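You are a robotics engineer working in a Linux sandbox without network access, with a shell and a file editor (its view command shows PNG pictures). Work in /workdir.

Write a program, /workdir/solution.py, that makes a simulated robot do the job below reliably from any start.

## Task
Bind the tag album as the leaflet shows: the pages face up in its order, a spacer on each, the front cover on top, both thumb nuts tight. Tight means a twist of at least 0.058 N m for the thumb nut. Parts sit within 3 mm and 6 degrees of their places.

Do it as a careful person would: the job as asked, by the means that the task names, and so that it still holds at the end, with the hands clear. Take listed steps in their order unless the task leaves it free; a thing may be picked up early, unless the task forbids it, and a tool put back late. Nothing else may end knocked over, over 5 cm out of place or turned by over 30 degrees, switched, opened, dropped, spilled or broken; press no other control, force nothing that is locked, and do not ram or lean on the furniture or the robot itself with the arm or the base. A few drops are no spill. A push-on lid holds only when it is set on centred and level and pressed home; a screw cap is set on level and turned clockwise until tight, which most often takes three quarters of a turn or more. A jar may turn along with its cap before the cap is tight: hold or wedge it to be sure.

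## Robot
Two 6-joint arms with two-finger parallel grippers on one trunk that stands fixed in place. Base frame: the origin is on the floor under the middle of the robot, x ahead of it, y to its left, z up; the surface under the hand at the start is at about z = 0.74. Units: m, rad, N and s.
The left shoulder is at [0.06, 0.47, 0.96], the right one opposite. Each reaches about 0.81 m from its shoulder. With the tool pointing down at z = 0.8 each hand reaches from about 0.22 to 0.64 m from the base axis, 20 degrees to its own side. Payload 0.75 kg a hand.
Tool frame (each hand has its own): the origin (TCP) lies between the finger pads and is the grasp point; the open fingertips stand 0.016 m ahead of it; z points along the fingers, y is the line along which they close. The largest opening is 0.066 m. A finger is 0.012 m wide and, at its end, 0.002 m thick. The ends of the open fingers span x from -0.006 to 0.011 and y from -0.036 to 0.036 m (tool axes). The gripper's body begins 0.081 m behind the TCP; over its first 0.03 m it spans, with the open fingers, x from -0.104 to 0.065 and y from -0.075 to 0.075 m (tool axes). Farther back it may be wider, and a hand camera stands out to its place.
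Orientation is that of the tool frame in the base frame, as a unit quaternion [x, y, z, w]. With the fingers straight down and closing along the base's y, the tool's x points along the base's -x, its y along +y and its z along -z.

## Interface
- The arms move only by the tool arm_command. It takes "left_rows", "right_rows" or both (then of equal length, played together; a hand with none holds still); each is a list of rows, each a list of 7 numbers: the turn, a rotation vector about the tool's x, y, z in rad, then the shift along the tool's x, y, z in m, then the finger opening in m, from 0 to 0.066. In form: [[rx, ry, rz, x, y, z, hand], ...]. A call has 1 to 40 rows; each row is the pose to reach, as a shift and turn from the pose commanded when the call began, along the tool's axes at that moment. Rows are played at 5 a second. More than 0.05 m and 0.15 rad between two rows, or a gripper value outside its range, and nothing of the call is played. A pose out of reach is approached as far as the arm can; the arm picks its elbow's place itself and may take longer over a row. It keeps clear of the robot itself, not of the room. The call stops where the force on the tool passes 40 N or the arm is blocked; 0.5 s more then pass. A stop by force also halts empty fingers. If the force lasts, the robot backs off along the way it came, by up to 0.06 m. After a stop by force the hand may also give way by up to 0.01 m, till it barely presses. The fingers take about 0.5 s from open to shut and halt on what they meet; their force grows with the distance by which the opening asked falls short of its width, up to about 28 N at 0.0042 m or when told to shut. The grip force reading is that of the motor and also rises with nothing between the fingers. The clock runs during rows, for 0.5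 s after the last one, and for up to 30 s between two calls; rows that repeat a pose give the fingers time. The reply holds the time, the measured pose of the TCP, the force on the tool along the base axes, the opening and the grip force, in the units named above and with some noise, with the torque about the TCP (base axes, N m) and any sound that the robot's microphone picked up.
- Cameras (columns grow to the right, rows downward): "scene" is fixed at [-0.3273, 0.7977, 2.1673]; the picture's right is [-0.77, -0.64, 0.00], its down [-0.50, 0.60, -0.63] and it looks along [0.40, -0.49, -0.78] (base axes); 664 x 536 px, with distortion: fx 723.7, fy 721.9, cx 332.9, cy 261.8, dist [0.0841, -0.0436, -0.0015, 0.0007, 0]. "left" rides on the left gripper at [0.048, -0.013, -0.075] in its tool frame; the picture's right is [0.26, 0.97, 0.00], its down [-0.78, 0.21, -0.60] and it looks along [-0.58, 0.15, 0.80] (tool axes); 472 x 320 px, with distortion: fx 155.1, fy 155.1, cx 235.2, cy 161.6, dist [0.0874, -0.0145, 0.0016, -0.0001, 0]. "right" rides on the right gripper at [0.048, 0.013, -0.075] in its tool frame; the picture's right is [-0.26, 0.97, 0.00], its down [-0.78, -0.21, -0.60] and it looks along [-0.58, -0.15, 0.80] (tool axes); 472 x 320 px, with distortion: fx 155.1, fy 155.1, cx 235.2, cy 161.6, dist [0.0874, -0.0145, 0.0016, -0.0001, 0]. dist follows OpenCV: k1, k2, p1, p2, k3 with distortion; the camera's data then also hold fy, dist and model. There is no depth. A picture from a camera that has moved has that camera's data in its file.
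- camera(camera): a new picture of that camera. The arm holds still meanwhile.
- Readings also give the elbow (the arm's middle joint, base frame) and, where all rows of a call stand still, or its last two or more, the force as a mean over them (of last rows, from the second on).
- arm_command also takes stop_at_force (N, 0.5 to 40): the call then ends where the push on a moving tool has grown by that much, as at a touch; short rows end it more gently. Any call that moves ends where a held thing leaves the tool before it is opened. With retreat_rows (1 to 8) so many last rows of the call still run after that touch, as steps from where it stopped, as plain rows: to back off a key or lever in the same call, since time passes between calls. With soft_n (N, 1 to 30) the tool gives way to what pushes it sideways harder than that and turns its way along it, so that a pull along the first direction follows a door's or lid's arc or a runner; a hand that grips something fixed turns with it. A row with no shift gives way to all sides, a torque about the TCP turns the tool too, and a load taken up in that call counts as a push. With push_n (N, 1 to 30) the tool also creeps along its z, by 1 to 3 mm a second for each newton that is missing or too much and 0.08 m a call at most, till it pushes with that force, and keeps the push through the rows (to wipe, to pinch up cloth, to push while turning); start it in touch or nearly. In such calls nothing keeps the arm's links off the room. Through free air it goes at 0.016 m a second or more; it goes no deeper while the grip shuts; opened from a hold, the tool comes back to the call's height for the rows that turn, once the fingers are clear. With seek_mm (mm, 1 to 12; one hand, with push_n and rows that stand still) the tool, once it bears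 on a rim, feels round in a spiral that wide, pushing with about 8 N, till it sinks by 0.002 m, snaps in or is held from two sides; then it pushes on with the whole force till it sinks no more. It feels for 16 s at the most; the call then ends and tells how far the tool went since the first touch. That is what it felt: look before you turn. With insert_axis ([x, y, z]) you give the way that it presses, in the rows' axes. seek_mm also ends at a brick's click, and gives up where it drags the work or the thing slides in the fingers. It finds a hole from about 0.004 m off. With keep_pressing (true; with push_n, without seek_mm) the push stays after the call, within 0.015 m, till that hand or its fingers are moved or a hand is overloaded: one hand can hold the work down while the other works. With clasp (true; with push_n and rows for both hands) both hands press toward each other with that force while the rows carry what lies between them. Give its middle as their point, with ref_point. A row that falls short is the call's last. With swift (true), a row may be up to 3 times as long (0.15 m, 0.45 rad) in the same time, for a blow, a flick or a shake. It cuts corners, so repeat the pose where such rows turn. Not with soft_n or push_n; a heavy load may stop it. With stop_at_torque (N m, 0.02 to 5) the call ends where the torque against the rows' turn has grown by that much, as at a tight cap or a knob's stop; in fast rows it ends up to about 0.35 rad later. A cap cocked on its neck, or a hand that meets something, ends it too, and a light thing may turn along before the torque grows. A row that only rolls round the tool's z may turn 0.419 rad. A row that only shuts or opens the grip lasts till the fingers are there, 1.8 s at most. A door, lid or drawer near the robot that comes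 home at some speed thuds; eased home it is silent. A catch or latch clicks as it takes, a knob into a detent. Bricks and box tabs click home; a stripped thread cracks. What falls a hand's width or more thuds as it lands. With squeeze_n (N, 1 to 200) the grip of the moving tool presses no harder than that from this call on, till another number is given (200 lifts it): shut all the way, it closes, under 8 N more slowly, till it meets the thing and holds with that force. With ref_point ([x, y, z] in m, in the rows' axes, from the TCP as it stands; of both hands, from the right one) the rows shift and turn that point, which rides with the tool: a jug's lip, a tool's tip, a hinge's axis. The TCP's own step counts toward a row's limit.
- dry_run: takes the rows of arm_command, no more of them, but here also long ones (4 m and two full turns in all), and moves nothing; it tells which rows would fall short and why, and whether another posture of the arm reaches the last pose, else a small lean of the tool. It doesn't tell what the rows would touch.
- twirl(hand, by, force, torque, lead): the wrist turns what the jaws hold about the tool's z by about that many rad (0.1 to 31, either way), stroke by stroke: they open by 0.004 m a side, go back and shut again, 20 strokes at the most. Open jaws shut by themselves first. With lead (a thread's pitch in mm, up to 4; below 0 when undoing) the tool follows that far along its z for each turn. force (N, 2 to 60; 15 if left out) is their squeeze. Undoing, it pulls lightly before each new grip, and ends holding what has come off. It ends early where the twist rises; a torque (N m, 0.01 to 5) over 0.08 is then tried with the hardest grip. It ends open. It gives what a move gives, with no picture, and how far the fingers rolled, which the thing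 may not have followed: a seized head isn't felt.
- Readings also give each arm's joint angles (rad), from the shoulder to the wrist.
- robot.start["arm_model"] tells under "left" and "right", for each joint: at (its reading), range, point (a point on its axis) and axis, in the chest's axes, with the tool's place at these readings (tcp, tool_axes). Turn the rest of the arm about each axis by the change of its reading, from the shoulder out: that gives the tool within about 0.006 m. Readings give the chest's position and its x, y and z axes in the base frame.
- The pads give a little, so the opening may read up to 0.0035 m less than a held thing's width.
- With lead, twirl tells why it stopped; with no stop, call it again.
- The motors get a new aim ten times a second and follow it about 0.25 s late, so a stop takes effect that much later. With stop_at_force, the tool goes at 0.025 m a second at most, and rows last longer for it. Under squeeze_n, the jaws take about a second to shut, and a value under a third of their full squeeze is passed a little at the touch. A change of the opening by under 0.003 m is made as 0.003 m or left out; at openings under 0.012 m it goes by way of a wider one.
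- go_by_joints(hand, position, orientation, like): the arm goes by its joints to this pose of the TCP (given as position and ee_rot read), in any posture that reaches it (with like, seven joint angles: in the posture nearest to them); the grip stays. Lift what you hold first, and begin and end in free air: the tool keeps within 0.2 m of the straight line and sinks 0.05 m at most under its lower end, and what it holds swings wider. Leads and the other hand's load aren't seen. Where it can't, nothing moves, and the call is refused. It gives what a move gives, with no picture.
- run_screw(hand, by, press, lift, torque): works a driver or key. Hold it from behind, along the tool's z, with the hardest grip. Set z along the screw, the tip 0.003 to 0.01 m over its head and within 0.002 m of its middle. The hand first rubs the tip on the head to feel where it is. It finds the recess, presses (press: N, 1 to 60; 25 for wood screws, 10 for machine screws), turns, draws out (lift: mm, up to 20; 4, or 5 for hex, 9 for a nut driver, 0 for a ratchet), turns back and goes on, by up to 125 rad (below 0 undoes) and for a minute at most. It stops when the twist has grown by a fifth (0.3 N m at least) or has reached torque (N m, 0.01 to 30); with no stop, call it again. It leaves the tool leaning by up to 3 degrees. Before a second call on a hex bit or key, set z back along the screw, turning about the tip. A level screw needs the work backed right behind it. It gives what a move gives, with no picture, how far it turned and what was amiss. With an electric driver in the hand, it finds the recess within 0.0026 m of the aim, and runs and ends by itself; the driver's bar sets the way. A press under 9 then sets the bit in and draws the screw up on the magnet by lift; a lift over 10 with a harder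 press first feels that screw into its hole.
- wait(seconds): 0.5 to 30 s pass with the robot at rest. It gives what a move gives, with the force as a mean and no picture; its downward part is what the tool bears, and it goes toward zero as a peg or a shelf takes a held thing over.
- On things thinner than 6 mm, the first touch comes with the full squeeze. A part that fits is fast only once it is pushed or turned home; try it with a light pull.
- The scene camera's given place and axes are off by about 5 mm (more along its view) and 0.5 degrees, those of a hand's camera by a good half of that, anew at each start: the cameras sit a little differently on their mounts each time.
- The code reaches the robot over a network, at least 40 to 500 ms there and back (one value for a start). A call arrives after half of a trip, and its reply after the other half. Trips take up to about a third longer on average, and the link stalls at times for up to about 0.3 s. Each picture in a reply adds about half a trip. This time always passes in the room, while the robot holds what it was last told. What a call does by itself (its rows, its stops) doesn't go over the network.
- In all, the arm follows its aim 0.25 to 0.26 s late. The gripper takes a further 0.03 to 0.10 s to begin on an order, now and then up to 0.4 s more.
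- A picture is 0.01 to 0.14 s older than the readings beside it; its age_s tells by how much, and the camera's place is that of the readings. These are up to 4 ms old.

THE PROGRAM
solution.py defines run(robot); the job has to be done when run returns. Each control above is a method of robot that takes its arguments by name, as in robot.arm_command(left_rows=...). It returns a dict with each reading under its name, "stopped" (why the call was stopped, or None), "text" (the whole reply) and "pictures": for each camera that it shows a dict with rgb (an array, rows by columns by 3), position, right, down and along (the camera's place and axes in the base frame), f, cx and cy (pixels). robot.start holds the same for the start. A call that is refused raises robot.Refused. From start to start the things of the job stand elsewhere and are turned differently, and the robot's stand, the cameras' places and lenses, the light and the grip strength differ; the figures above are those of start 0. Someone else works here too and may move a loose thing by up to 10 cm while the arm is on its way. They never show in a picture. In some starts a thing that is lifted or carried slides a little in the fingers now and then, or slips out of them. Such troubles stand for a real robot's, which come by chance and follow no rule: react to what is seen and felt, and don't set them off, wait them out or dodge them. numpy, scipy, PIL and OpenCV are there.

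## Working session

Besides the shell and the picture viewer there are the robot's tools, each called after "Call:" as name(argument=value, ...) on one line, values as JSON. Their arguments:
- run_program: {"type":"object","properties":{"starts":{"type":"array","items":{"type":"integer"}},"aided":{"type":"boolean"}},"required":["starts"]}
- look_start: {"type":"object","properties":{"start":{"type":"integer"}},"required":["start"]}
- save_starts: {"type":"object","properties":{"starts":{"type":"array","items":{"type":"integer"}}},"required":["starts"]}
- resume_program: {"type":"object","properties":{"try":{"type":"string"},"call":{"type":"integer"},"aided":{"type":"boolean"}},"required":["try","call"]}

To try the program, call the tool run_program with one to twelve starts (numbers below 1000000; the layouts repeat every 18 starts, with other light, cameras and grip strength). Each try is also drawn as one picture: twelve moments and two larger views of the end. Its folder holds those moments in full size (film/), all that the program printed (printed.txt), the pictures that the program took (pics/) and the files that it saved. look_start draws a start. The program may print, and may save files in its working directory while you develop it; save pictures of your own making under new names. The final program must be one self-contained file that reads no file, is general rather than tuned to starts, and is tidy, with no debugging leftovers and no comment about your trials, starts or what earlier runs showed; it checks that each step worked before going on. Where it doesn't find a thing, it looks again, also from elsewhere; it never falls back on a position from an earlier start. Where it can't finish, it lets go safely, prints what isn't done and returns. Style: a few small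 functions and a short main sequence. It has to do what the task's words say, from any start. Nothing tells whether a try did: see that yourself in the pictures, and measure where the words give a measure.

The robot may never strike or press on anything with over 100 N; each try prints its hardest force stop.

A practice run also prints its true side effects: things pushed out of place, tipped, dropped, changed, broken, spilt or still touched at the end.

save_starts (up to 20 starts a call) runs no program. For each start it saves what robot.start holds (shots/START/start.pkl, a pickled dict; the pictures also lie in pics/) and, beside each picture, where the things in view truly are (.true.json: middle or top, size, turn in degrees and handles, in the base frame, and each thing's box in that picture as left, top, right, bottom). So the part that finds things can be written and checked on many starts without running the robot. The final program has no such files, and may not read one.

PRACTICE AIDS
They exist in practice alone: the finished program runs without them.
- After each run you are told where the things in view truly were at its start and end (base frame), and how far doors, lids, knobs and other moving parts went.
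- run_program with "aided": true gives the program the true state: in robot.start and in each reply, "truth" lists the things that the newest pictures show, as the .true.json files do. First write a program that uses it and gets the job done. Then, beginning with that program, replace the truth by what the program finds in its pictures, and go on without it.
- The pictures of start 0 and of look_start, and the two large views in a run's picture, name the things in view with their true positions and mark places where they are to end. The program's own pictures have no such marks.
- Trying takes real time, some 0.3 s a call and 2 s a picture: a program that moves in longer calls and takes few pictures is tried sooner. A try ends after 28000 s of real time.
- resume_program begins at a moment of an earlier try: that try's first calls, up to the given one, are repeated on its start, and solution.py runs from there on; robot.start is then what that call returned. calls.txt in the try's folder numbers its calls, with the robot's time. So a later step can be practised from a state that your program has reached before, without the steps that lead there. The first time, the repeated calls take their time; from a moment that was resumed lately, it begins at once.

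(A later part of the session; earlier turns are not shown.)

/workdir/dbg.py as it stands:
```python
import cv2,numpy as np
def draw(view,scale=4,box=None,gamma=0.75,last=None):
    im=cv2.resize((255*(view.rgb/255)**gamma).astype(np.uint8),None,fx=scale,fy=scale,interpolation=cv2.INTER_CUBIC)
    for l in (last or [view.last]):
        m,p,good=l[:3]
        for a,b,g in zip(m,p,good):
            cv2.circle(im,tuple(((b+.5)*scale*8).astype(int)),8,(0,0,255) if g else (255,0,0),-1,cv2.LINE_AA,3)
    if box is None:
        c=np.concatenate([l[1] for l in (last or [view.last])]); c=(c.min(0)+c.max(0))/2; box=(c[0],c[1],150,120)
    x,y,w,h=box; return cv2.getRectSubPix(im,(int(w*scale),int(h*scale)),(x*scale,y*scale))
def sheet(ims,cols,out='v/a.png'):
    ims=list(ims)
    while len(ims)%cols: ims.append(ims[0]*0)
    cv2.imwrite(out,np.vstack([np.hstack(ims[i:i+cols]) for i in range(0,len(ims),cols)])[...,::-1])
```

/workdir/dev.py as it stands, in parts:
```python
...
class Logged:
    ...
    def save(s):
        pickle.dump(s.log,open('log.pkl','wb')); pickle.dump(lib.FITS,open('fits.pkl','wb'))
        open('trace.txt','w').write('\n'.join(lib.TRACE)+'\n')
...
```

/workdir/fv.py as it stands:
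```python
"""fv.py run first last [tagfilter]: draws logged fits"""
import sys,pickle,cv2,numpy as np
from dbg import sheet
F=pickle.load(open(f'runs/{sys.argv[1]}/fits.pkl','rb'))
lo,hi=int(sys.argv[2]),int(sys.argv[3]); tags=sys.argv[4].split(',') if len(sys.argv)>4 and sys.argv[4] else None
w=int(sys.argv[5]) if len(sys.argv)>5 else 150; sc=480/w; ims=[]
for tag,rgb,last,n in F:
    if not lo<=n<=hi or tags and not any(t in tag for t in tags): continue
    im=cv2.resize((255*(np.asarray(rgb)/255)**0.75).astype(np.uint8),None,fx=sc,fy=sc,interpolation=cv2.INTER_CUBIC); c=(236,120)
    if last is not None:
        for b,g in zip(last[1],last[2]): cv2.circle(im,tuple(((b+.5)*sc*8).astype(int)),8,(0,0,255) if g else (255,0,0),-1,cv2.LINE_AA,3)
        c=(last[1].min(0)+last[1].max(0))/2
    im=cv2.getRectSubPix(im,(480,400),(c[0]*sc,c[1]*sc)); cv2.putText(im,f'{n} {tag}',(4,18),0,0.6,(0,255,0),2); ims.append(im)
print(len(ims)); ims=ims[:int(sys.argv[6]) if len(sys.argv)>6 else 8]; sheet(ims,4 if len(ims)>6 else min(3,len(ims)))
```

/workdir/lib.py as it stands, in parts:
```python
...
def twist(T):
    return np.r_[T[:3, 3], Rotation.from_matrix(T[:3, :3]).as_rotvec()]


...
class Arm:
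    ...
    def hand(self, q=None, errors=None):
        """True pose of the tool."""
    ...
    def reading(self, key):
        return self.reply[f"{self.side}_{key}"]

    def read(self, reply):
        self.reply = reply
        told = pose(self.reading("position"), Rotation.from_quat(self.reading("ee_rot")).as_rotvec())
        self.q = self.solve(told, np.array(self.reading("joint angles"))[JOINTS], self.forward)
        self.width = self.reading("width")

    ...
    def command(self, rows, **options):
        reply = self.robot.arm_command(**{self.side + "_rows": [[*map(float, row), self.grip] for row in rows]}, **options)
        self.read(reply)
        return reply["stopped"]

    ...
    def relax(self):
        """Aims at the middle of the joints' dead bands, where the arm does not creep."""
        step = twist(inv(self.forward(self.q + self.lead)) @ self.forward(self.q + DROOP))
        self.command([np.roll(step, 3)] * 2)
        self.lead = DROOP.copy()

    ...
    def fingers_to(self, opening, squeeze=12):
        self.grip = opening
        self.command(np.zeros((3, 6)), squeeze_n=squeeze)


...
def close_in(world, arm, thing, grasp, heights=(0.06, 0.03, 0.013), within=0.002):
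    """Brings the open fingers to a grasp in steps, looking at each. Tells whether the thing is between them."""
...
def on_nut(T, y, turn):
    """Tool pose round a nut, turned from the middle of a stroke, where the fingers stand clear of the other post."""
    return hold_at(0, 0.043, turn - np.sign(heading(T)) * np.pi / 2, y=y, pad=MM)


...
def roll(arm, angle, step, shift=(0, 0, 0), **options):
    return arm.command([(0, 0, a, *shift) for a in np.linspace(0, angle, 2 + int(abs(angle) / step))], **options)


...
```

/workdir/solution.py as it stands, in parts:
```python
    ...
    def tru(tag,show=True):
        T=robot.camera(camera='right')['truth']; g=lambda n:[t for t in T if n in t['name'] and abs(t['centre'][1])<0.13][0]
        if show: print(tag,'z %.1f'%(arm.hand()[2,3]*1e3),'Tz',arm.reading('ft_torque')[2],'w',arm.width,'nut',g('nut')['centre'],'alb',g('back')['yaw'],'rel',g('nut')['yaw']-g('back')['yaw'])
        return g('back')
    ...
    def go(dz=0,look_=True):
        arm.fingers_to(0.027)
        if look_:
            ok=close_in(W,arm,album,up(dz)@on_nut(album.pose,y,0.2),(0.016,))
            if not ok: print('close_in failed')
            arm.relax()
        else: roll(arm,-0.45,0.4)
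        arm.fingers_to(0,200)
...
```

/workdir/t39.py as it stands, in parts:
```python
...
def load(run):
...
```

```bash
cd /workdir; python3 - <<'P'
import pickle,numpy as np
for run,hi in (('037',32),('036',18)):
  L=pickle.load(open(f'runs/{run}_start13/log.pkl','rb')); print(run)
  for i,(n,k,r) in enumerate(L[:hi]):
    if n=='camera':
        T=r['truth']; g=lambda n:[t for t in T if n in t['name'] and abs(t['centre'][1])<0.13][0]
        print(i,'   nut',g('nut')['centre'],g('nut')['yaw'],'alb',g('back')['centre'],g('back')['yaw'],g('back')['tilt'])
    elif n!='start':
        print(i,np.round(k['right_rows'][-1][2:],3),np.round(np.array(r['right_position'])*1e3,1),'F',r['right_wrist_force'],'T',r['right_ft_torque'],'q',r['right_joint angles'][6],'w',r['right_width'],'L',np.round(np.array(r['left_position'])*1e3))
P
```

```text
037
1    nut [0.311, -0.016, 0.79] 98.0 alb [0.301, 0.042, 0.767] 83.0 0
2 [0.    0.    0.    0.    0.027] [312.7  -9.6 802.4] F [-1.4, -4.5, 0.0] T [0.16, -0.12, 0.01] q 0.379 w 0.0269 L [313. 114. 758.]
3 [ 1.106  0.    -0.     0.     0.027] [312.5  -9.5 802.4] F [-0.8, -0.9, 0.1] T [-0.02, -0.05, 0.04] q 1.468 w 0.0269 L [313. 114. 758.]
4 [0. 0. 0. 0. 0.] [312.6  -9.6 802.4] F [0.9, 1.7, 0.8] T [-0.1, -0.04, 0.01] q 1.482 w 0.0164 L [313. 114. 758.]
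5 [-0.8  0.   0.   0.   0. ] [313.1  -9.8 802.1] F [3.3, 3.9, 1.5] T [-0.04, 0.01, -0.11] q 0.696 w 0.0164 L [313. 114. 758.]
6    nut [0.311, -0.021, 0.79] 139.0 alb [0.266, 0.017, 0.767] 124.0 0
7 [0.    0.    0.    0.    0.027] [312.9 -10.1 802.2] F [-1.0, -2.0, -0.1] T [0.22, -0.05, -0.02] q 0.686 w 0.0276 L [313. 114. 758.]
8 [ 0.2    0.002 -0.004 -0.     0.027] [310.6 -14.1 797.7] F [2.4, 6.6, 0.1] T [0.04, 0.02, 0.03] q 0.871 w 0.0276 L [313. 114. 758.]
9 [0. 0. 0. 0. 0.] [311.  -14.5 797.9] F [1.6, 4.0, -0.3] T [0.15, -0.09, 0.04] q 0.876 w 0.0164 L [313. 114. 758.]
10 [0.5 0.  0.  0.  0. ] [311.6 -15.3 797.8] F [0.0, 1.1, 0.7] T [0.29, -0.11, 0.05] q 1.375 w 0.0164 L [313. 114. 758.]
11    nut [0.313, -0.024, 0.79] 106.0 alb [0.269, 0.015, 0.767] 121.0 0
12 [0.    0.    0.    0.    0.027] [311.6 -15.5 798. ] F [0.8, 2.5, -1.3] T [0.15, -0.07, -0.01] q 1.375 w 0.0273 L [313. 114. 758.]
13 [-0.493 -0.004 -0.001 -0.004  0.027] [313.5 -17.9 798.2] F [0.9, 2.8, -2.1] T [0.19, -0.15, 0.03] q 0.887 w 0.0273 L [313. 114. 758.]
14 [0. 0. 0. 0. 0.] [313.6 -18.3 798.5] F [3.1, 4.6, 0.4] T [0.12, 0.04, -0.01] q 0.881 w 0.0168 L [313. 114. 758.]
15 [0.5 0.  0.  0.  0. ] [313.4 -18.3 798.5] F [0.9, 0.7, -0.1] T [-0.06, -0.08, -0.05] q 0.901 w 0.0168 L [313. 114. 758.]
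16    nut [0.314, -0.028, 0.79] 111.0 alb [0.269, 0.012, 0.767] 122.0 0
17 [0.    0.    0.    0.    0.027] [314.2 -18.7 798.8] F [-0.5, -1.6, -0.6] T [0.03, 0.06, -0.01] q 0.902 w 0.0269 L [313. 114. 758.]
18 [-0.024 -0.001 -0.003 -0.003  0.027] [315.  -20.2 797.9] F [3.8, 8.0, -1.1] T [-0.03, -0.01, 0.0] q 0.869 w 0.0269 L [313. 114. 758.]
19 [0. 0. 0. 0. 0.] [314.9 -20.6 797.8] F [4.9, 9.3, 0.7] T [-0.13, 0.11, -0.03] q 0.869 w 0.0168 L [313. 114. 758.]
20 [0.5 0.  0.  0.  0. ] [314.4 -21.8 798.3] F [0.7, 0.6, -0.2] T [0.21, 0.0, 0.07] q 1.363 w 0.0168 L [313. 114. 758.]
21    nut [0.314, -0.03, 0.79] 86.0 alb [0.271, 0.011, 0.767] 119.0 1
22 [0.    0.    0.    0.    0.027] [314.4 -21.9 798.4] F [1.8, 2.0, -0.5] T [0.01, -0.01, 0.01] q 1.365 w 0.0266 L [313. 114. 758.]
23 [-0.493 -0.002 -0.002 -0.004  0.027] [316.3 -24.8 798.3] F [2.4, 4.1, -2.0] T [0.18, -0.08, 0.02] q 0.88 w 0.0266 L [313. 114. 758.]
24 [0. 0. 0. 0. 0.] [315.9 -25.1 798.4] F [6.1, 9.2, -0.5] T [-0.12, 0.07, 0.03] q 0.867 w 0.0164 L [313. 114. 758.]
25 [0.5 0.  0.  0.  0. ] [314.3 -25.4 798.4] F [0.2, 0.0, 0.4] T [0.11, -0.07, 0.04] q 0.885 w 0.0164 L [313. 114. 758.]
26    nut [0.311, -0.036, 0.79] 89.0 alb [0.273, 0.009, 0.767] 114.0 1
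27 [0.    0.    0.    0.    0.027] [315.4 -25.9 798.5] F [1.3, 1.5, 0.1] T [-0.06, 0.03, 0.0] q 0.885 w 0.0273 L [313. 114. 758.]
28 [-0.015  0.003 -0.003 -0.003  0.027] [313.4 -28.6 797.8] F [5.8, 9.9, 0.1] T [-0.08, 0.02, -0.03] q 0.873 w 0.0276 L [313. 114. 758.]
29 [0. 0. 0. 0. 0.] [312.9 -29.1 797.7] F [5.8, 10.2, 1.0] T [0.03, 0.11, 0.04] q 0.873 w 0.0161 L [313. 114. 758.]
30 [0.5 0.  0.  0.  0. ] [312.4 -30.6 798.3] F [-2.1, -3.5, 0.8] T [0.29, -0.1, 0.08] q 1.363 w 0.0161 L [313. 114. 758.]
31    nut [0.308, -0.038, 0.79] 55.0 alb [0.271, 0.009, 0.767] 111.0 1
036
1    nut [0.311, -0.016, 0.79] 98.0 alb [0.301, 0.042, 0.767] 83.0 0
2 [0. 0. 0. 0. 0.] [312.7 -10.1 802.4] F [-1.9, -5.3, 0.3] T [0.23, -0.1, 0.0] q 0.377 w 0.0168 L [313. 114. 758.]
3 [1.571 0.    0.    0.    0.   ] [312.3  -9.9 802.3] F [-0.1, 0.2, 0.4] T [-0.12, -0.04, -0.03] q 0.649 w 0.0164 L [313. 114. 758.]
4    nut [0.313, -0.02, 0.79] 96.0 alb [0.301, 0.039, 0.767] 85.0 0
5 [0.    0.    0.    0.    0.027] [312.7 -10.  802.4] F [-2.5, -3.9, 0.0] T [0.09, -0.13, 0.0] q 0.651 w 0.0273 L [313. 114. 758.]
6 [ 0.235 -0.     0.     0.     0.027] [312.5  -9.9 802.4] F [-0.1, -1.1, 0.1] T [-0.01, 0.0, 0.05] q 0.871 w 0.0273 L [313. 114. 758.]
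7 [0. 0. 0. 0. 0.] [312.3  -9.9 802.4] F [-1.5, -2.0, -0.4] T [0.07, -0.11, 0.09] q 0.878 w 0.0168 L [313. 114. 758.]
8 [0.45 0.   0.   0.   0.  ] [312.2  -9.7 802.3] F [2.3, 3.8, 0.7] T [-0.02, 0.11, 0.02] q 1.325 w 0.0168 L [313. 114. 758.]
9    nut [0.313, -0.019, 0.79] 72.0 alb [0.301, 0.04, 0.767] 84.0 0
10 [0.    0.    0.    0.    0.027] [311.8  -9.5 802.1] F [-0.6, -1.4, -0.4] T [0.07, -0.1, 0.03] q 1.328 w 0.0269 L [313. 114. 758.]
11 [-0.444 -0.    -0.    -0.     0.027] [312.5  -9.7 802.2] F [0.9, 2.9, 1.1] T [-0.09, 0.08, -0.04] q 0.897 w 0.0269 L [313. 114. 758.]
12 [0. 0. 0. 0. 0.] [312.4  -9.8 802.1] F [-0.8, -1.3, -0.4] T [0.08, -0.14, 0.02] q 0.887 w 0.0168 L [313. 114. 758.]
13 [0.45 0.   0.   0.   0.  ] [312.2  -9.7 802.1] F [2.1, 3.4, 0.4] T [0.09, 0.01, 0.01] q 1.332 w 0.0161 L [313. 114. 758.]
14    nut [0.311, -0.018, 0.79] 58.0 alb [0.301, 0.04, 0.767] 84.0 0
15 [0.    0.    0.    0.    0.027] [311.9  -9.5 802.1] F [-1.4, -1.6, -0.6] T [0.12, -0.14, 0.04] q 1.337 w 0.0273 L [313. 114. 758.]
16 [-0.451 -0.    -0.    -0.     0.027] [312.5  -9.8 802.3] F [0.7, 2.0, 1.0] T [-0.17, 0.09, -0.02] q 0.892 w 0.0273 L [313. 114. 758.]
17 [0. 0. 0. 0. 0.] [312.8 -10.1 802.3] F [-1.5, -2.0, 0.5] T [0.02, -0.12, 0.03] q 0.881 w 0.0171 L [313. 114. 758.]
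```

```bash
cd /workdir; grep -n "see top" runs/039_start13/trace.txt | cut -c1-110 | sed -n 10,26p; python3 fv.py 039_start13 1 400 "top" 200 30 >/dev/null; python3 - <<'P'
import pickle,cv2,numpy as np
from dbg import sheet
L=pickle.load(open('runs/039_start13/log.pkl','rb')); ims=[]
for i,(n,k,r) in enumerate(L):
    if n=='camera' and 0.014<L[i-1][2]['right_width']<0.03 and L[i-1][2]['right_position'][2]<0.805:
        im=np.asarray(r['pictures']['right']['rgb'])[110:230,200:344]
        im=cv2.resize((255*(im/255)**0.6).astype(np.uint8),(480,400),interpolation=cv2.INTER_CUBIC); cv2.putText(im,str(i),(4,18),0,0.6,(0,255,0),2); ims.append(im)
sheet(ims[:8],4)
P
```

```text
45:  see top [0.9, 0.84] 0.9 [0.1, -0.8, -0.1, 5.3, 4.5, -4.3]
55:  see top [0.82, 0.7] 0.82 [0.3, -0.1, 1.0, -4.9, 10.6, -2.0]
57:  see top [0.92, 0.84] 0.9 [1.5, 3.6, 0.0, 5.7, 8.4, -35.2]
59:  see top [0.92, 0.82] 0.89 [1.1, -0.3, -0.0, 3.8, 6.4, -18.5]
68:  see top [0.88, 0.72] 0.81 [0.2, -0.5, 0.9, -3.9, 8.8, -11.4]
71:  see top [0.85, 0.61] 0.95 [-0.0, 0.9, 1.0, 4.4, 4.8, 39.8]
83:  see top [0.92, 0.83] 0.9 [0.9, 0.5, -0.2, 6.5, 1.8, 7.2]
92:  see top [0.88, 0.74] 0.8 [0.5, -0.4, 0.7, 1.0, 9.0, -9.0]
95:  see top [0.9, 0.81] None None
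96:  see top [0.92, 0.84] None None
97:  see top [0.9, 0.77] None None
98:  see top [0.92, 0.83] 0.89 [-4.0, -0.3, -0.2, 2.8, 4.6, -81.0]
100:  see top [0.92, 0.84] 0.89 [0.5, -0.3, 0.1, 3.5, 4.5, -12.8]
110:  see top [0.85, 0.74] 0.81 [0.5, -1.0, 1.0, -0.2, 9.1, -12.0]
113:  see top [0.9, 0.81] 0.88 [1.2, 0.5, -0.4, 3.8, 3.3, 39.7]
122:  see top [0.88, 0.74] 0.81 [0.8, -0.0, 0.9, -0.3, 7.6, -8.1]
125:  see top [0.9, 0.82] 0.87 [1.3, 0.9, 0.0, 2.9, 5.7, -57.1]
```

View /workdir/v/a.png

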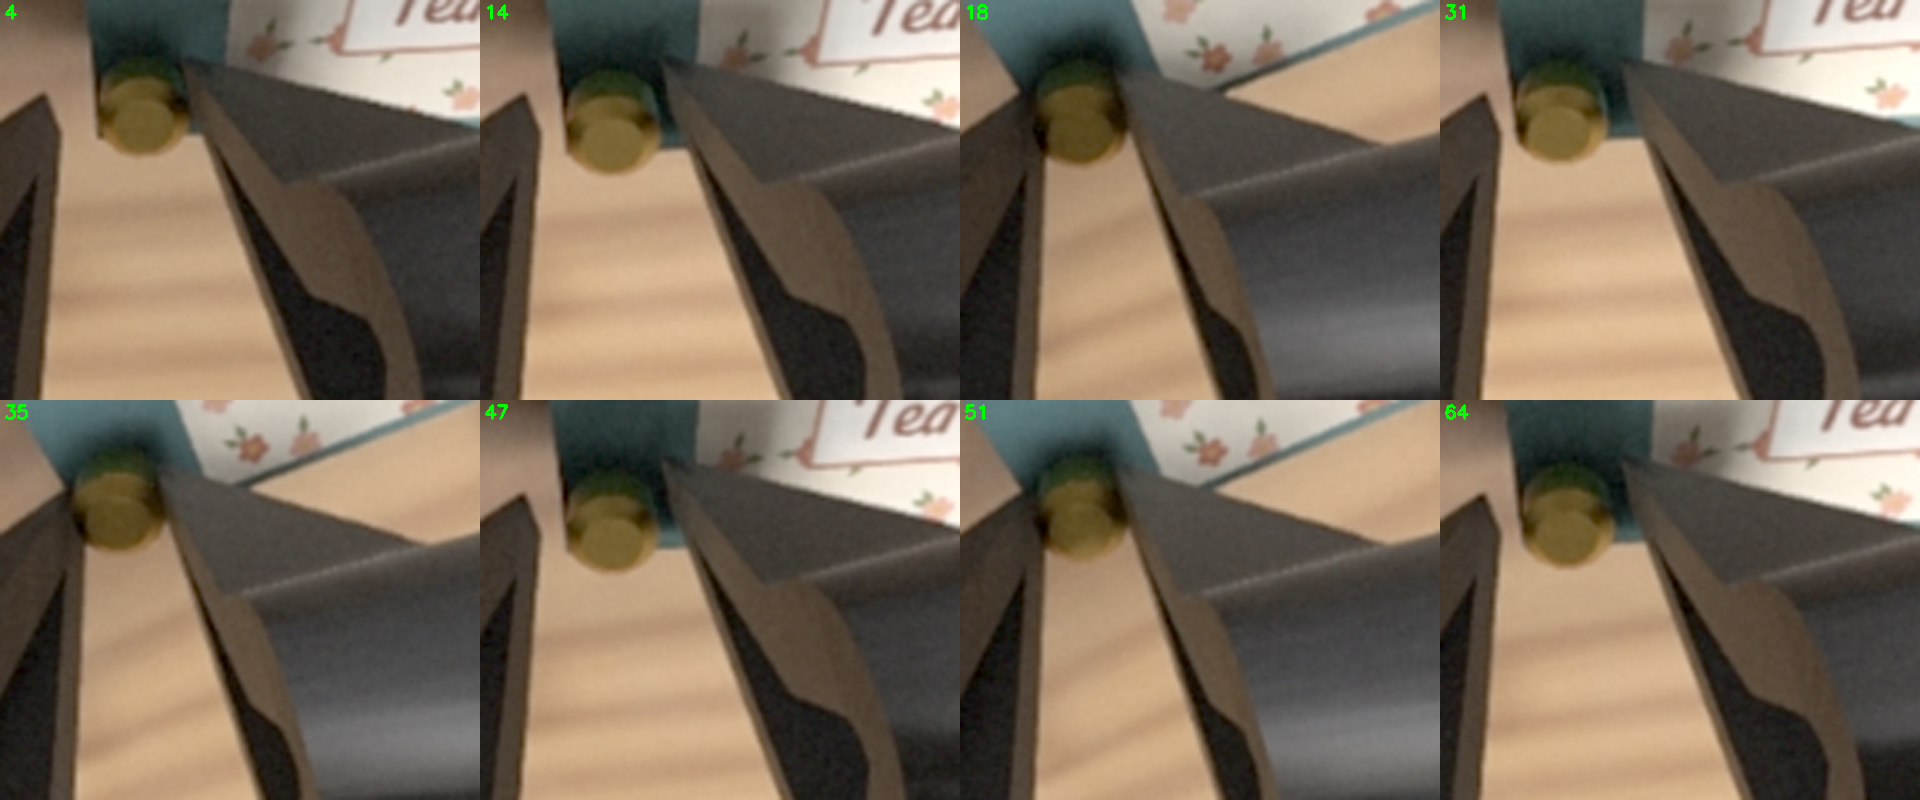

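```bash
cd /workdir; python3 - <<'P'
s=open('solution.py').read()
i=s.index('    def go(')
s=s[:i]+'''    def go(turn):
        arm.fingers_to(0.027)
        for _ in range(2):
            if close_in(W,arm,album,on_nut(album.pose,y,turn),(0.035,0.016)): break
            print('close_in failed')
        arm.relax(); arm.fingers_to(0,200); return arm.width
    try:
        for t in (0.1,0.1,0.13,0.13,0.16,0.16,0.2,0.2,0.3):
            w=go(0.5); q=arm.q[5]; s=roll(arm,1.0,0.09,stop_at_torque=t); tru('%.2f %s w0 %.4f dq %.0f'%(t,str(s)[11:17],w,np.degrees(arm.q[5]-q)))
    except Exception: print(traceback.format_exc()[-400:])
    robot.save()
'''
open('solution.py','w').write(s)
P
```

```text
(no output)
```

Call:
resume_program(try="035_start13", call=731, aided=true)

```text
start 13: the program ran to its end; ended at 1598 s after 90 calls; force stops 0; side effects: none; picture: runs/040_start13/film.png
truly, at the start (base frame, m): back cover middle [0.488, -0.025, 0.767], turned 173.0 degrees; album page middle [0.526, 0.291, 0.76], turned -91.0 degrees; spine spacer middle [0.323, 0.166, 0.758], turned -91.0 degrees; album page middle [0.325, -0.33, 0.76], turned -90.0 degrees; spine spacer middle [0.423, 0.163, 0.758], turned -91.0 degrees; album page middle [0.326, 0.296, 0.76], turned -91.0 degrees; spine spacer middle [0.523, 0.161, 0.758], turned -91.0 degrees; album page middle [0.425, -0.33, 0.76], turned -90.0 degrees; spine spacer middle [0.325, -0.2, 0.758], turned -90.0 degrees; album page middle [0.426, 0.293, 0.76], turned -91.0 degrees; spine spacer middle [0.425, -0.2, 0.758], turned -90.0 degrees; front cover middle [0.525, -0.33, 0.757], turned -90.0 degrees; thumb nut middle [0.516, -0.191, 0.755], turned 89.0 degrees; thumb nut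 middle [0.552, -0.205, 0.755], turned 90.0 degrees; cover board middle [0.425, -0.295, 0.748], turned -90.0 degrees; page board middle [0.425, 0.258, 0.748], turned -91.0 degrees
truly, at the end (base frame, m): back cover middle [0.322, 0.009, 0.767], turned 101.0 degrees; album page middle [0.322, 0.008, 0.746], turned 100.0 degrees; album page middle [0.321, 0.009, 0.761], turned 100.0 degrees; album page middle [0.321, 0.009, 0.769], turned 101.0 degrees; album page middle [0.32, 0.009, 0.776], turned 101.0 degrees; front cover middle [0.321, 0.009, 0.781], turned 101.0 degrees; thumb nut middle [0.516, -0.191, 0.755], turned 89.0 degrees; thumb nut middle [0.349, -0.044, 0.79], turned 81.0 degrees; page board middle [0.425, 0.258, 0.748], turned -91.0 degrees; cover board middle [0.425, -0.295, 0.748], turned -90.0 degrees; leaflet middle [0.751, 0.07, 0.873], turned -98.0 degrees
start z 802.0 Tz 0.01 w 0.0269 nut [0.311, -0.016, 0.79] alb 83.0 rel 15.0
0.10 row 13 w0 0.0164 dq 57 z 801.7 Tz -0.02 w 0.0 nut [0.349, -0.044, 0.79] alb 101.0 rel -20.0
close_in failed
close_in failed
0.10  w0 0.0000 dq 57 z 838.6 Tz 0.03 w 0.0 nut [0.349, -0.044, 0.79] alb 101.0 rel -20.0
close_in failed
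close_in failed
0.13  w0 0.0000 dq 57 z 836.0 Tz -0.02 w 0.0 nut [0.349, -0.044, 0.79] alb 101.0 rel -20.0
close_in failed
close_in failed
0.13  w0 0.0000 dq 57 z 835.7 Tz 0.03 w 0.0 nut [0.349, -0.044, 0.79] alb 101.0 rel -20.0
close_in failed
close_in failed
0.16  w0 0.0000 dq 57 z 836.6 Tz 0.01 w 0.0 nut [0.349, -0.044, 0.79] alb 101.0 rel -20.0
close_in failed
close_in failed
0.16  w0 0.0000 dq 57 z 837.1 Tz 0.03 w 0.0 nut [0.349, -0.044, 0.79] alb 101.0 rel -20.0
close_in failed
close_in failed
0.20  w0 0.0000 dq 57 z 837.6 Tz 0.0 w 0.0 nut [0.349, -0.044, 0.79] alb 101.0 rel -20.0
close_in failed
close_in failed
0.20  w0 0.0000 dq 57 z 838.6 Tz 0.03 w 0.0 nut [0.349, -0.044, 0.79] alb 101.0 rel -20.0
close_in failed
close_in failed
0.30  w0 0.0000 dq 57 z 835.9 Tz 0.05 w 0.0 nut [0.349, -0.044, 0.79] alb 101.0 rel -20.0
```

```bash
cd /workdir; python3 - <<'P'
s=open('solution.py').read()
i=s.index('    def go(')
s=s[:i]+'''    q0=arm.q[5]; start=arm.hand()
    try:
        arm.fingers_to(0,200); print(arm.width,arm.reading('ft_torque'))
        for t in (0.04,0.04,0.06,0.06,0.08,0.08,0.1,0.1,0.12,0.12,0.14,0.14,0.16,0.16,0.18):
            if arm.q[5]-q0>0.9:
                arm.fingers_to(0.027); back=twist(inv(arm.hand())@start); roll(arm,-np.pi/4,0.4,0.4*back[:3]); arm.fingers_to(0,200); print('regrip',arm.width,arm.reading('ft_torque')[2])
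            q=arm.q[5]; s=roll(arm,0.6,0.05,stop_at_torque=t); tru('%.2f %s dq %.0f q %.0f'%(t,str(s)[11:17],np.degrees(arm.q[5]-q),np.degrees(arm.q[5])))
            if arm.width<0.01: break
    except Exception: print(traceback.format_exc()[-400:])
    robot.save()
'''
open('solution.py','w').write(s)
P
```

```text
(no output)
```

Call:
resume_program(try="035_start13", call=731, aided=true)

```text
start 13: the program ran to its end; ended at 1488 s after 28 calls; force stops 0; side effects: none; picture: runs/041_start13/film.png
truly, at the start (base frame, m): back cover middle [0.488, -0.025, 0.767], turned 173.0 degrees; album page middle [0.526, 0.291, 0.76], turned -91.0 degrees; spine spacer middle [0.323, 0.166, 0.758], turned -91.0 degrees; album page middle [0.325, -0.33, 0.76], turned -90.0 degrees; spine spacer middle [0.423, 0.163, 0.758], turned -91.0 degrees; album page middle [0.326, 0.296, 0.76], turned -91.0 degrees; spine spacer middle [0.523, 0.161, 0.758], turned -91.0 degrees; album page middle [0.425, -0.33, 0.76], turned -90.0 degrees; spine spacer middle [0.325, -0.2, 0.758], turned -90.0 degrees; album page middle [0.426, 0.293, 0.76], turned -91.0 degrees; spine spacer middle [0.425, -0.2, 0.758], turned -90.0 degrees; front cover middle [0.525, -0.33, 0.757], turned -90.0 degrees; thumb nut middle [0.516, -0.191, 0.755], turned 89.0 degrees; thumb nut middle [0.552, -0.205, 0.755], turned 90.0 degrees; cover board middle [0.425, -0.295, 0.748], turned -90.0 degrees; page board middle [0.425, 0.258, 0.748], turned -91.0 degrees
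truly, at the end (base frame, m): back cover middle [0.263, 0.023, 0.767], turned 61.0 degrees; album page middle [0.263, 0.022, 0.746], turned 61.0 degrees; album page middle [0.264, 0.023, 0.754], turned 61.0 degrees; album page middle [0.263, 0.023, 0.761], turned 61.0 degrees; album page middle [0.262, 0.023, 0.769], turned 61.0 degrees; album page middle [0.262, 0.024, 0.776], turned 62.0 degrees; front cover middle [0.263, 0.023, 0.781], turned 61.0 degrees; thumb nut middle [0.516, -0.191, 0.755], turned 89.0 degrees; thumb nut middle [0.251, -0.035, 0.79], turned 11.0 degrees; page board middle [0.425, 0.258, 0.748], turned -91.0 degrees; cover board middle [0.425, -0.295, 0.748], turned -90.0 degrees; leaflet middle [0.751, 0.07, 0.873], turned -98.0 degrees
start z 802.0 Tz 0.01 w 0.0269 nut [0.311, -0.016, 0.79] alb 83.0 rel 15.0
0.0168 [-0.12, -0.12, 0.0]
0.04 row 6  dq 7 q 29 z 802.1 Tz 0.02 w 0.0164 nut [0.314, -0.019, 0.79] alb 87.0 rel 14.0
0.04 row 5  dq 6 q 35 z 802.1 Tz 0.0 w 0.0164 nut [0.313, -0.019, 0.79] alb 86.0 rel 11.0
0.06  dq 34 q 70 z 802.1 Tz 0.04 w 0.0161 nut [0.313, -0.018, 0.79] alb 85.0 rel -21.0
0.06 row 5  dq 7 q 77 z 801.8 Tz -0.02 w 0.0161 nut [0.312, -0.018, 0.79] alb 85.0 rel -28.0
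regrip 0.0164 -0.04
0.08 row 4  dq 4 q 36 z 801.8 Tz 0.01 w 0.0164 nut [0.311, -0.019, 0.79] alb 85.0 rel -30.0
0.08 row 4  dq 4 q 40 z 801.9 Tz 0.0 w 0.0164 nut [0.31, -0.018, 0.79] alb 83.0 rel -31.0
0.10 row 4  dq 5 q 45 z 801.8 Tz -0.02 w 0.0164 nut [0.308, -0.017, 0.79] alb 82.0 rel -35.0
0.10 row 4  dq 2 q 47 z 801.9 Tz 0.01 w 0.0164 nut [0.307, -0.016, 0.79] alb 81.0 rel -36.0
0.12  dq 34 q 80 z 801.6 Tz 0.15 w 0.0171 nut [0.303, -0.014, 0.79] alb 77.0 rel -50.0
regrip 0.0161 -0.04
0.12 row 5  dq 9 q 45 z 801.4 Tz -0.03 w 0.0 nut [0.251, -0.035, 0.79] alb 61.0 rel -50.0
```

```bash
cd /workdir; python3 - <<'P'
s=open('solution.py').read()
i=s.index('    q0=arm.q[5]; start')
s=s[:i]+'''    q0=arm.q[5]; start=arm.hand()
    def rl(angle,step,t,still=3):
        return arm.command([(0,0,0,0,0,0)]*still+[(0,0,a,0,0,0) for a in np.linspace(0,angle,2+int(angle/step))[1:]],stop_at_torque=t)
    try:
        for t,step,still in ((0.02,0.13,4),(0.03,0.13,4),(0.04,0.13,4),(0.05,0.13,4),(0.06,0.13,4),(0.02,0.05,4),(0.04,0.05,4),(0.02,0.13,0),(0.04,0.13,0)):
            q=arm.q[5]; s=rl(1.2,step,t,still); print('air',t,step,still,str(s)[11:17],'dq %.0f'%np.degrees(arm.q[5]-q),arm.reading('ft_torque')[2]); roll(arm,twist(inv(arm.hand())@start)[5],0.4)
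        arm.fingers_to(0,200); print(arm.width,arm.reading('ft_torque'))
        for t in (0.05,0.06,0.06,0.07,0.07,0.08,0.08,0.08,0.09,0.09,0.1):
            if arm.q[5]-q0>0.9:
                arm.fingers_to(0.027); back=twist(inv(arm.hand())@start); roll(arm,-np.pi/4,0.4,0.4*back[:3]); arm.fingers_to(0,200); print('regrip',arm.width,arm.reading('ft_torque')[2])
            q=arm.q[5]; s=rl(0.65,0.13,t,4); tru('%.2f %s dq %.0f q %.0f'%(t,str(s)[11:17],np.degrees(arm.q[5]-q),np.degrees(arm.q[5])))
            if arm.width<0.01: break
    except Exception: print(traceback.format_exc()[-400:])
    robot.save()
'''
open('solution.py','w').write(s)
P
grep -h "SNAP 12" -B0 runs/035_*/trace.txt | wc -l; for r in runs/035_*; do echo -n "$r "; grep TRUTH $r/trace.txt | tail -1 | cut -c1-60; done
```

```text
17
runs/035_start0    TRUTH [(' cover', [0.361, 0.034, 0.767], 70.0, 0), ('m pa
runs/035_start1    TRUTH [(' cover', [0.296, 0.045, 0.767], 69.0, 0), ('m pa
runs/035_start10    TRUTH [(' cover', [0.369, 0.045, 0.767], 74.0, 0), ('m pa
runs/035_start12    TRUTH [(' cover', [0.367, 0.06, 0.767], 79.0, 0), ('m pag
runs/035_start13    TRUTH [(' cover', [0.299, 0.036, 0.767], 88.0, 0), ('m pa
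runs/035_start15    TRUTH [(' cover', [0.375, 0.042, 0.767], 82.0, 0), ('m pa
runs/035_start16    TRUTH [(' cover', [0.358, 0.026, 0.767], 83.0, 0), ('m pa
runs/035_start2    TRUTH [(' cover', [0.316, 0.038, 0.767], 74.0, 0), ('m pa
runs/035_start5    TRUTH [(' cover', [0.366, 0.044, 0.767], 89.0, 0), ('m pa
runs/035_start6    TRUTH [(' cover', [0.359, -0.028, 0.767], -93.0, 0), ('m 
runs/035_start8    TRUTH [(' cover', [0.369, 0.026, 0.767], 80.0, 0), ('m pa
runs/035_start9    TRUTH [(' cover', [0.292, -0.001, 0.767], 80.0, 0), ('m p
```

Call:
resume_program(try="035_start13", call=731, aided=true)

```text
start 13: the program ran to its end; ended at 1547 s after 45 calls; force stops 0; side effects: album nut1 is still touched; picture: runs/042_start13/film.png
truly, at the start (base frame, m): back cover middle [0.488, -0.025, 0.767], turned 173.0 degrees; album page middle [0.526, 0.291, 0.76], turned -91.0 degrees; spine spacer middle [0.323, 0.166, 0.758], turned -91.0 degrees; album page middle [0.325, -0.33, 0.76], turned -90.0 degrees; spine spacer middle [0.423, 0.163, 0.758], turned -91.0 degrees; album page middle [0.326, 0.296, 0.76], turned -91.0 degrees; spine spacer middle [0.523, 0.161, 0.758], turned -91.0 degrees; album page middle [0.425, -0.33, 0.76], turned -90.0 degrees; spine spacer middle [0.325, -0.2, 0.758], turned -90.0 degrees; album page middle [0.426, 0.293, 0.76], turned -91.0 degrees; spine spacer middle [0.425, -0.2, 0.758], turned -90.0 degrees; front cover middle [0.525, -0.33, 0.757], turned -90.0 degrees; thumb nut middle [0.516, -0.191, 0.755], turned 89.0 degrees; thumb nut middle [0.552, -0.205, 0.755], turned 90.0 degrees; cover board middle [0.425, -0.295, 0.748], turned -90.0 degrees; page board middle [0.425, 0.258, 0.748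], turned -91.0 degrees
truly, at the end (base frame, m): back cover middle [0.294, 0.048, 0.767], turned 79.0 degrees; album page middle [0.294, 0.047, 0.746], turned 78.0 degrees; album page middle [0.295, 0.048, 0.754], turned 79.0 degrees; album page middle [0.294, 0.048, 0.761], turned 79.0 degrees; album page middle [0.293, 0.048, 0.769], turned 79.0 degrees; album page middle [0.293, 0.048, 0.776], turned 80.0 degrees; front cover middle [0.293, 0.048, 0.781], turned 79.0 degrees; thumb nut middle [0.516, -0.191, 0.755], turned 89.0 degrees; thumb nut middle [0.3, -0.012, 0.79], turned 26.0 degrees; page board middle [0.425, 0.258, 0.748], turned -91.0 degrees; cover board middle [0.425, -0.295, 0.748], turned -90.0 degrees; leaflet middle [0.751, 0.07, 0.873], turned -98.0 degrees
start z 802.0 Tz 0.01 w 0.0269 nut [0.311, -0.016, 0.79] alb 83.0 rel 15.0
air 0.02 0.13 4  dq 68 -0.04
air 0.03 0.13 4  dq 68 0.0
air 0.04 0.13 4  dq 68 0.05
air 0.05 0.13 4  dq 68 0.01
air 0.06 0.13 4  dq 68 0.03
air 0.02 0.05 4  dq 68 0.0
air 0.04 0.05 4  dq 68 0.0
air 0.02 0.13 0  dq 68 -0.01
air 0.04 0.13 0  dq 68 0.03
0.0168 [-0.32, 0.14, -0.03]
0.05 row 7  dq 10 q 33 z 802.0 Tz 0.0 w 0.0164 nut [0.312, -0.02, 0.79] alb 88.0 rel 12.0
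0.06 row 7  dq 7 q 41 z 801.9 Tz 0.0 w 0.0161 nut [0.311, -0.02, 0.79] alb 87.0 rel 8.0
0.06 row 7  dq 9 q 50 z 802.0 Tz -0.02 w 0.0161 nut [0.31, -0.019, 0.79] alb 84.0 rel 1.0
0.07 row 10 dq 25 q 75 z 801.9 Tz -0.02 w 0.0164 nut [0.31, -0.018, 0.79] alb 87.0 rel -26.0
regrip 0.0164 -0.05
0.07 row 7  dq 12 q 42 z 802.0 Tz -0.04 w 0.0164 nut [0.31, -0.019, 0.79] alb 84.0 rel -34.0
0.08 row 7  dq 4 q 46 z 802.0 Tz 0.0 w 0.0164 nut [0.308, -0.018, 0.79] alb 85.0 rel -37.0
0.08 row 7  dq 11 q 57 z 802.1 Tz -0.08 w 0.0168 nut [0.308, -0.017, 0.79] alb 81.0 rel -42.0
0.08 row 7  dq 3 q 60 z 801.7 Tz -0.07 w 0.0168 nut [0.306, -0.016, 0.79] alb 81.0 rel -45.0
0.09 row 7  dq 7 q 67 z 801.8 Tz -0.06 w 0.0168 nut [0.304, -0.015, 0.79] alb 80.0 rel -49.0
0.09 row 7  dq 7 q 74 z 801.9 Tz -0.04 w 0.0168 nut [0.301, -0.013, 0.79] alb 79.0 rel -52.0
0.10 row 7  dq 7 q 81 z 801.5 Tz -0.06 w 0.0171 nut [0.3, -0.012, 0.79] alb 79.0 rel -53.0
```

```bash
cd /workdir; cat t23.py; python3 - <<'P'
import cv2,numpy as np,json,pickle
from dbg import sheet
ims=[]
for s in range(18):
    d=pickle.load(open(f'shots/{s}/start.pkl','rb')); p=d['pictures']['scene']
    xs,ys=np.meshgrid(np.linspace(0.4,-0.4,320),np.linspace(0.9,0.15,300))
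    P=np.stack([ys,xs,0*xs+0.74],-1)-p['position']; c=P@np.c_[p['right'],p['down'],p['along']]
    uv=cv2.projectPoints(c.reshape(-1,3),np.zeros(3),np.zeros(3),np.array([[p['f'],0,p['cx']],[0,p['fy'],p['cy']],[0,0,1]]),np.array(p['dist']))[0].reshape(300,320,2).astype(np.float32)
    im=cv2.remap(np.asarray(p['rgb']),uv[...,0],uv[...,1],cv2.INTER_CUBIC)
    for x in (0.2,0.5,0.6,0.7): v=int((0.9-x)/0.75*299); im[v,::4]=(0,0,255)
    cv2.putText(im,str(s),(4,18),0,0.6,(0,255,0),2); ims.append(im)
cv2.imwrite('v/a.png',np.vstack([np.hstack(ims[i:i+6]) for i in (0,6,12)])[...,::-1])
P
```

```text
from t17 import *
import pickle
for s in range(18):
    st=pickle.load(open(f'shots/{s}/start.pkl','rb'))
    class R: start=st
    W=World(R,parts()); t0=time.time()
    TT=truth(s)
    used=[]
    for th in W.things:
        t=[t for t in TT if t['name']==NM[th.shape] and t not in used][0]; used.append(t)
        c=t['centre']; th.pose=flat(c[0],c[1],{BACK:TABLE,NUT:BOARD}.get(th.shape,RISER)+th.shape.thick,np.radians(t['yaw']))@pose((-0.0575*(th.shape.label is not None),0,0))
    C=np.concatenate([carry(t.pose,t.shape.body) for t in W.loose()]); W.boards=[C[C[:,1]>0],C[C[:,1]<0]]; W.edge=C[:,0].min()-0.02
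    site=work_site(W)
    out=[]
    was=handy(W,W.album.pose)
    for th in [W.album]+W.loose():
        goal=site if th is W.album else site@pose((0,0.017*(th.shape is NUT)*(1 if th is W.things[12] else -1),0.02+0.04*(th.shape is NUT))); fin=th is not W.album
        L=lambda p:'%s%.2f/%d'%(p[0].side[0],np.arccos(-p[1][2,2]),p[2]*1e3)
        try:
            p=route(W,th,goal,fin)
            if p[4] is not None: th.pose=p[4]; out.append(th.name[:4]+' via %d,%d '%tuple(p[4][:2,3]*100)+L(p)+' '+L(route(W,th,goal,fin)))
            elif th is W.album: out.append(L(p))
        except Trouble: out.append(th.name+' FAIL')
        th.pose=site if th is W.album else None
    print(s,was,round(W.edge,3),np.round(site[:2,3],2)*100,round(heading(site),1),out,round(time.time()-t0,1))
```

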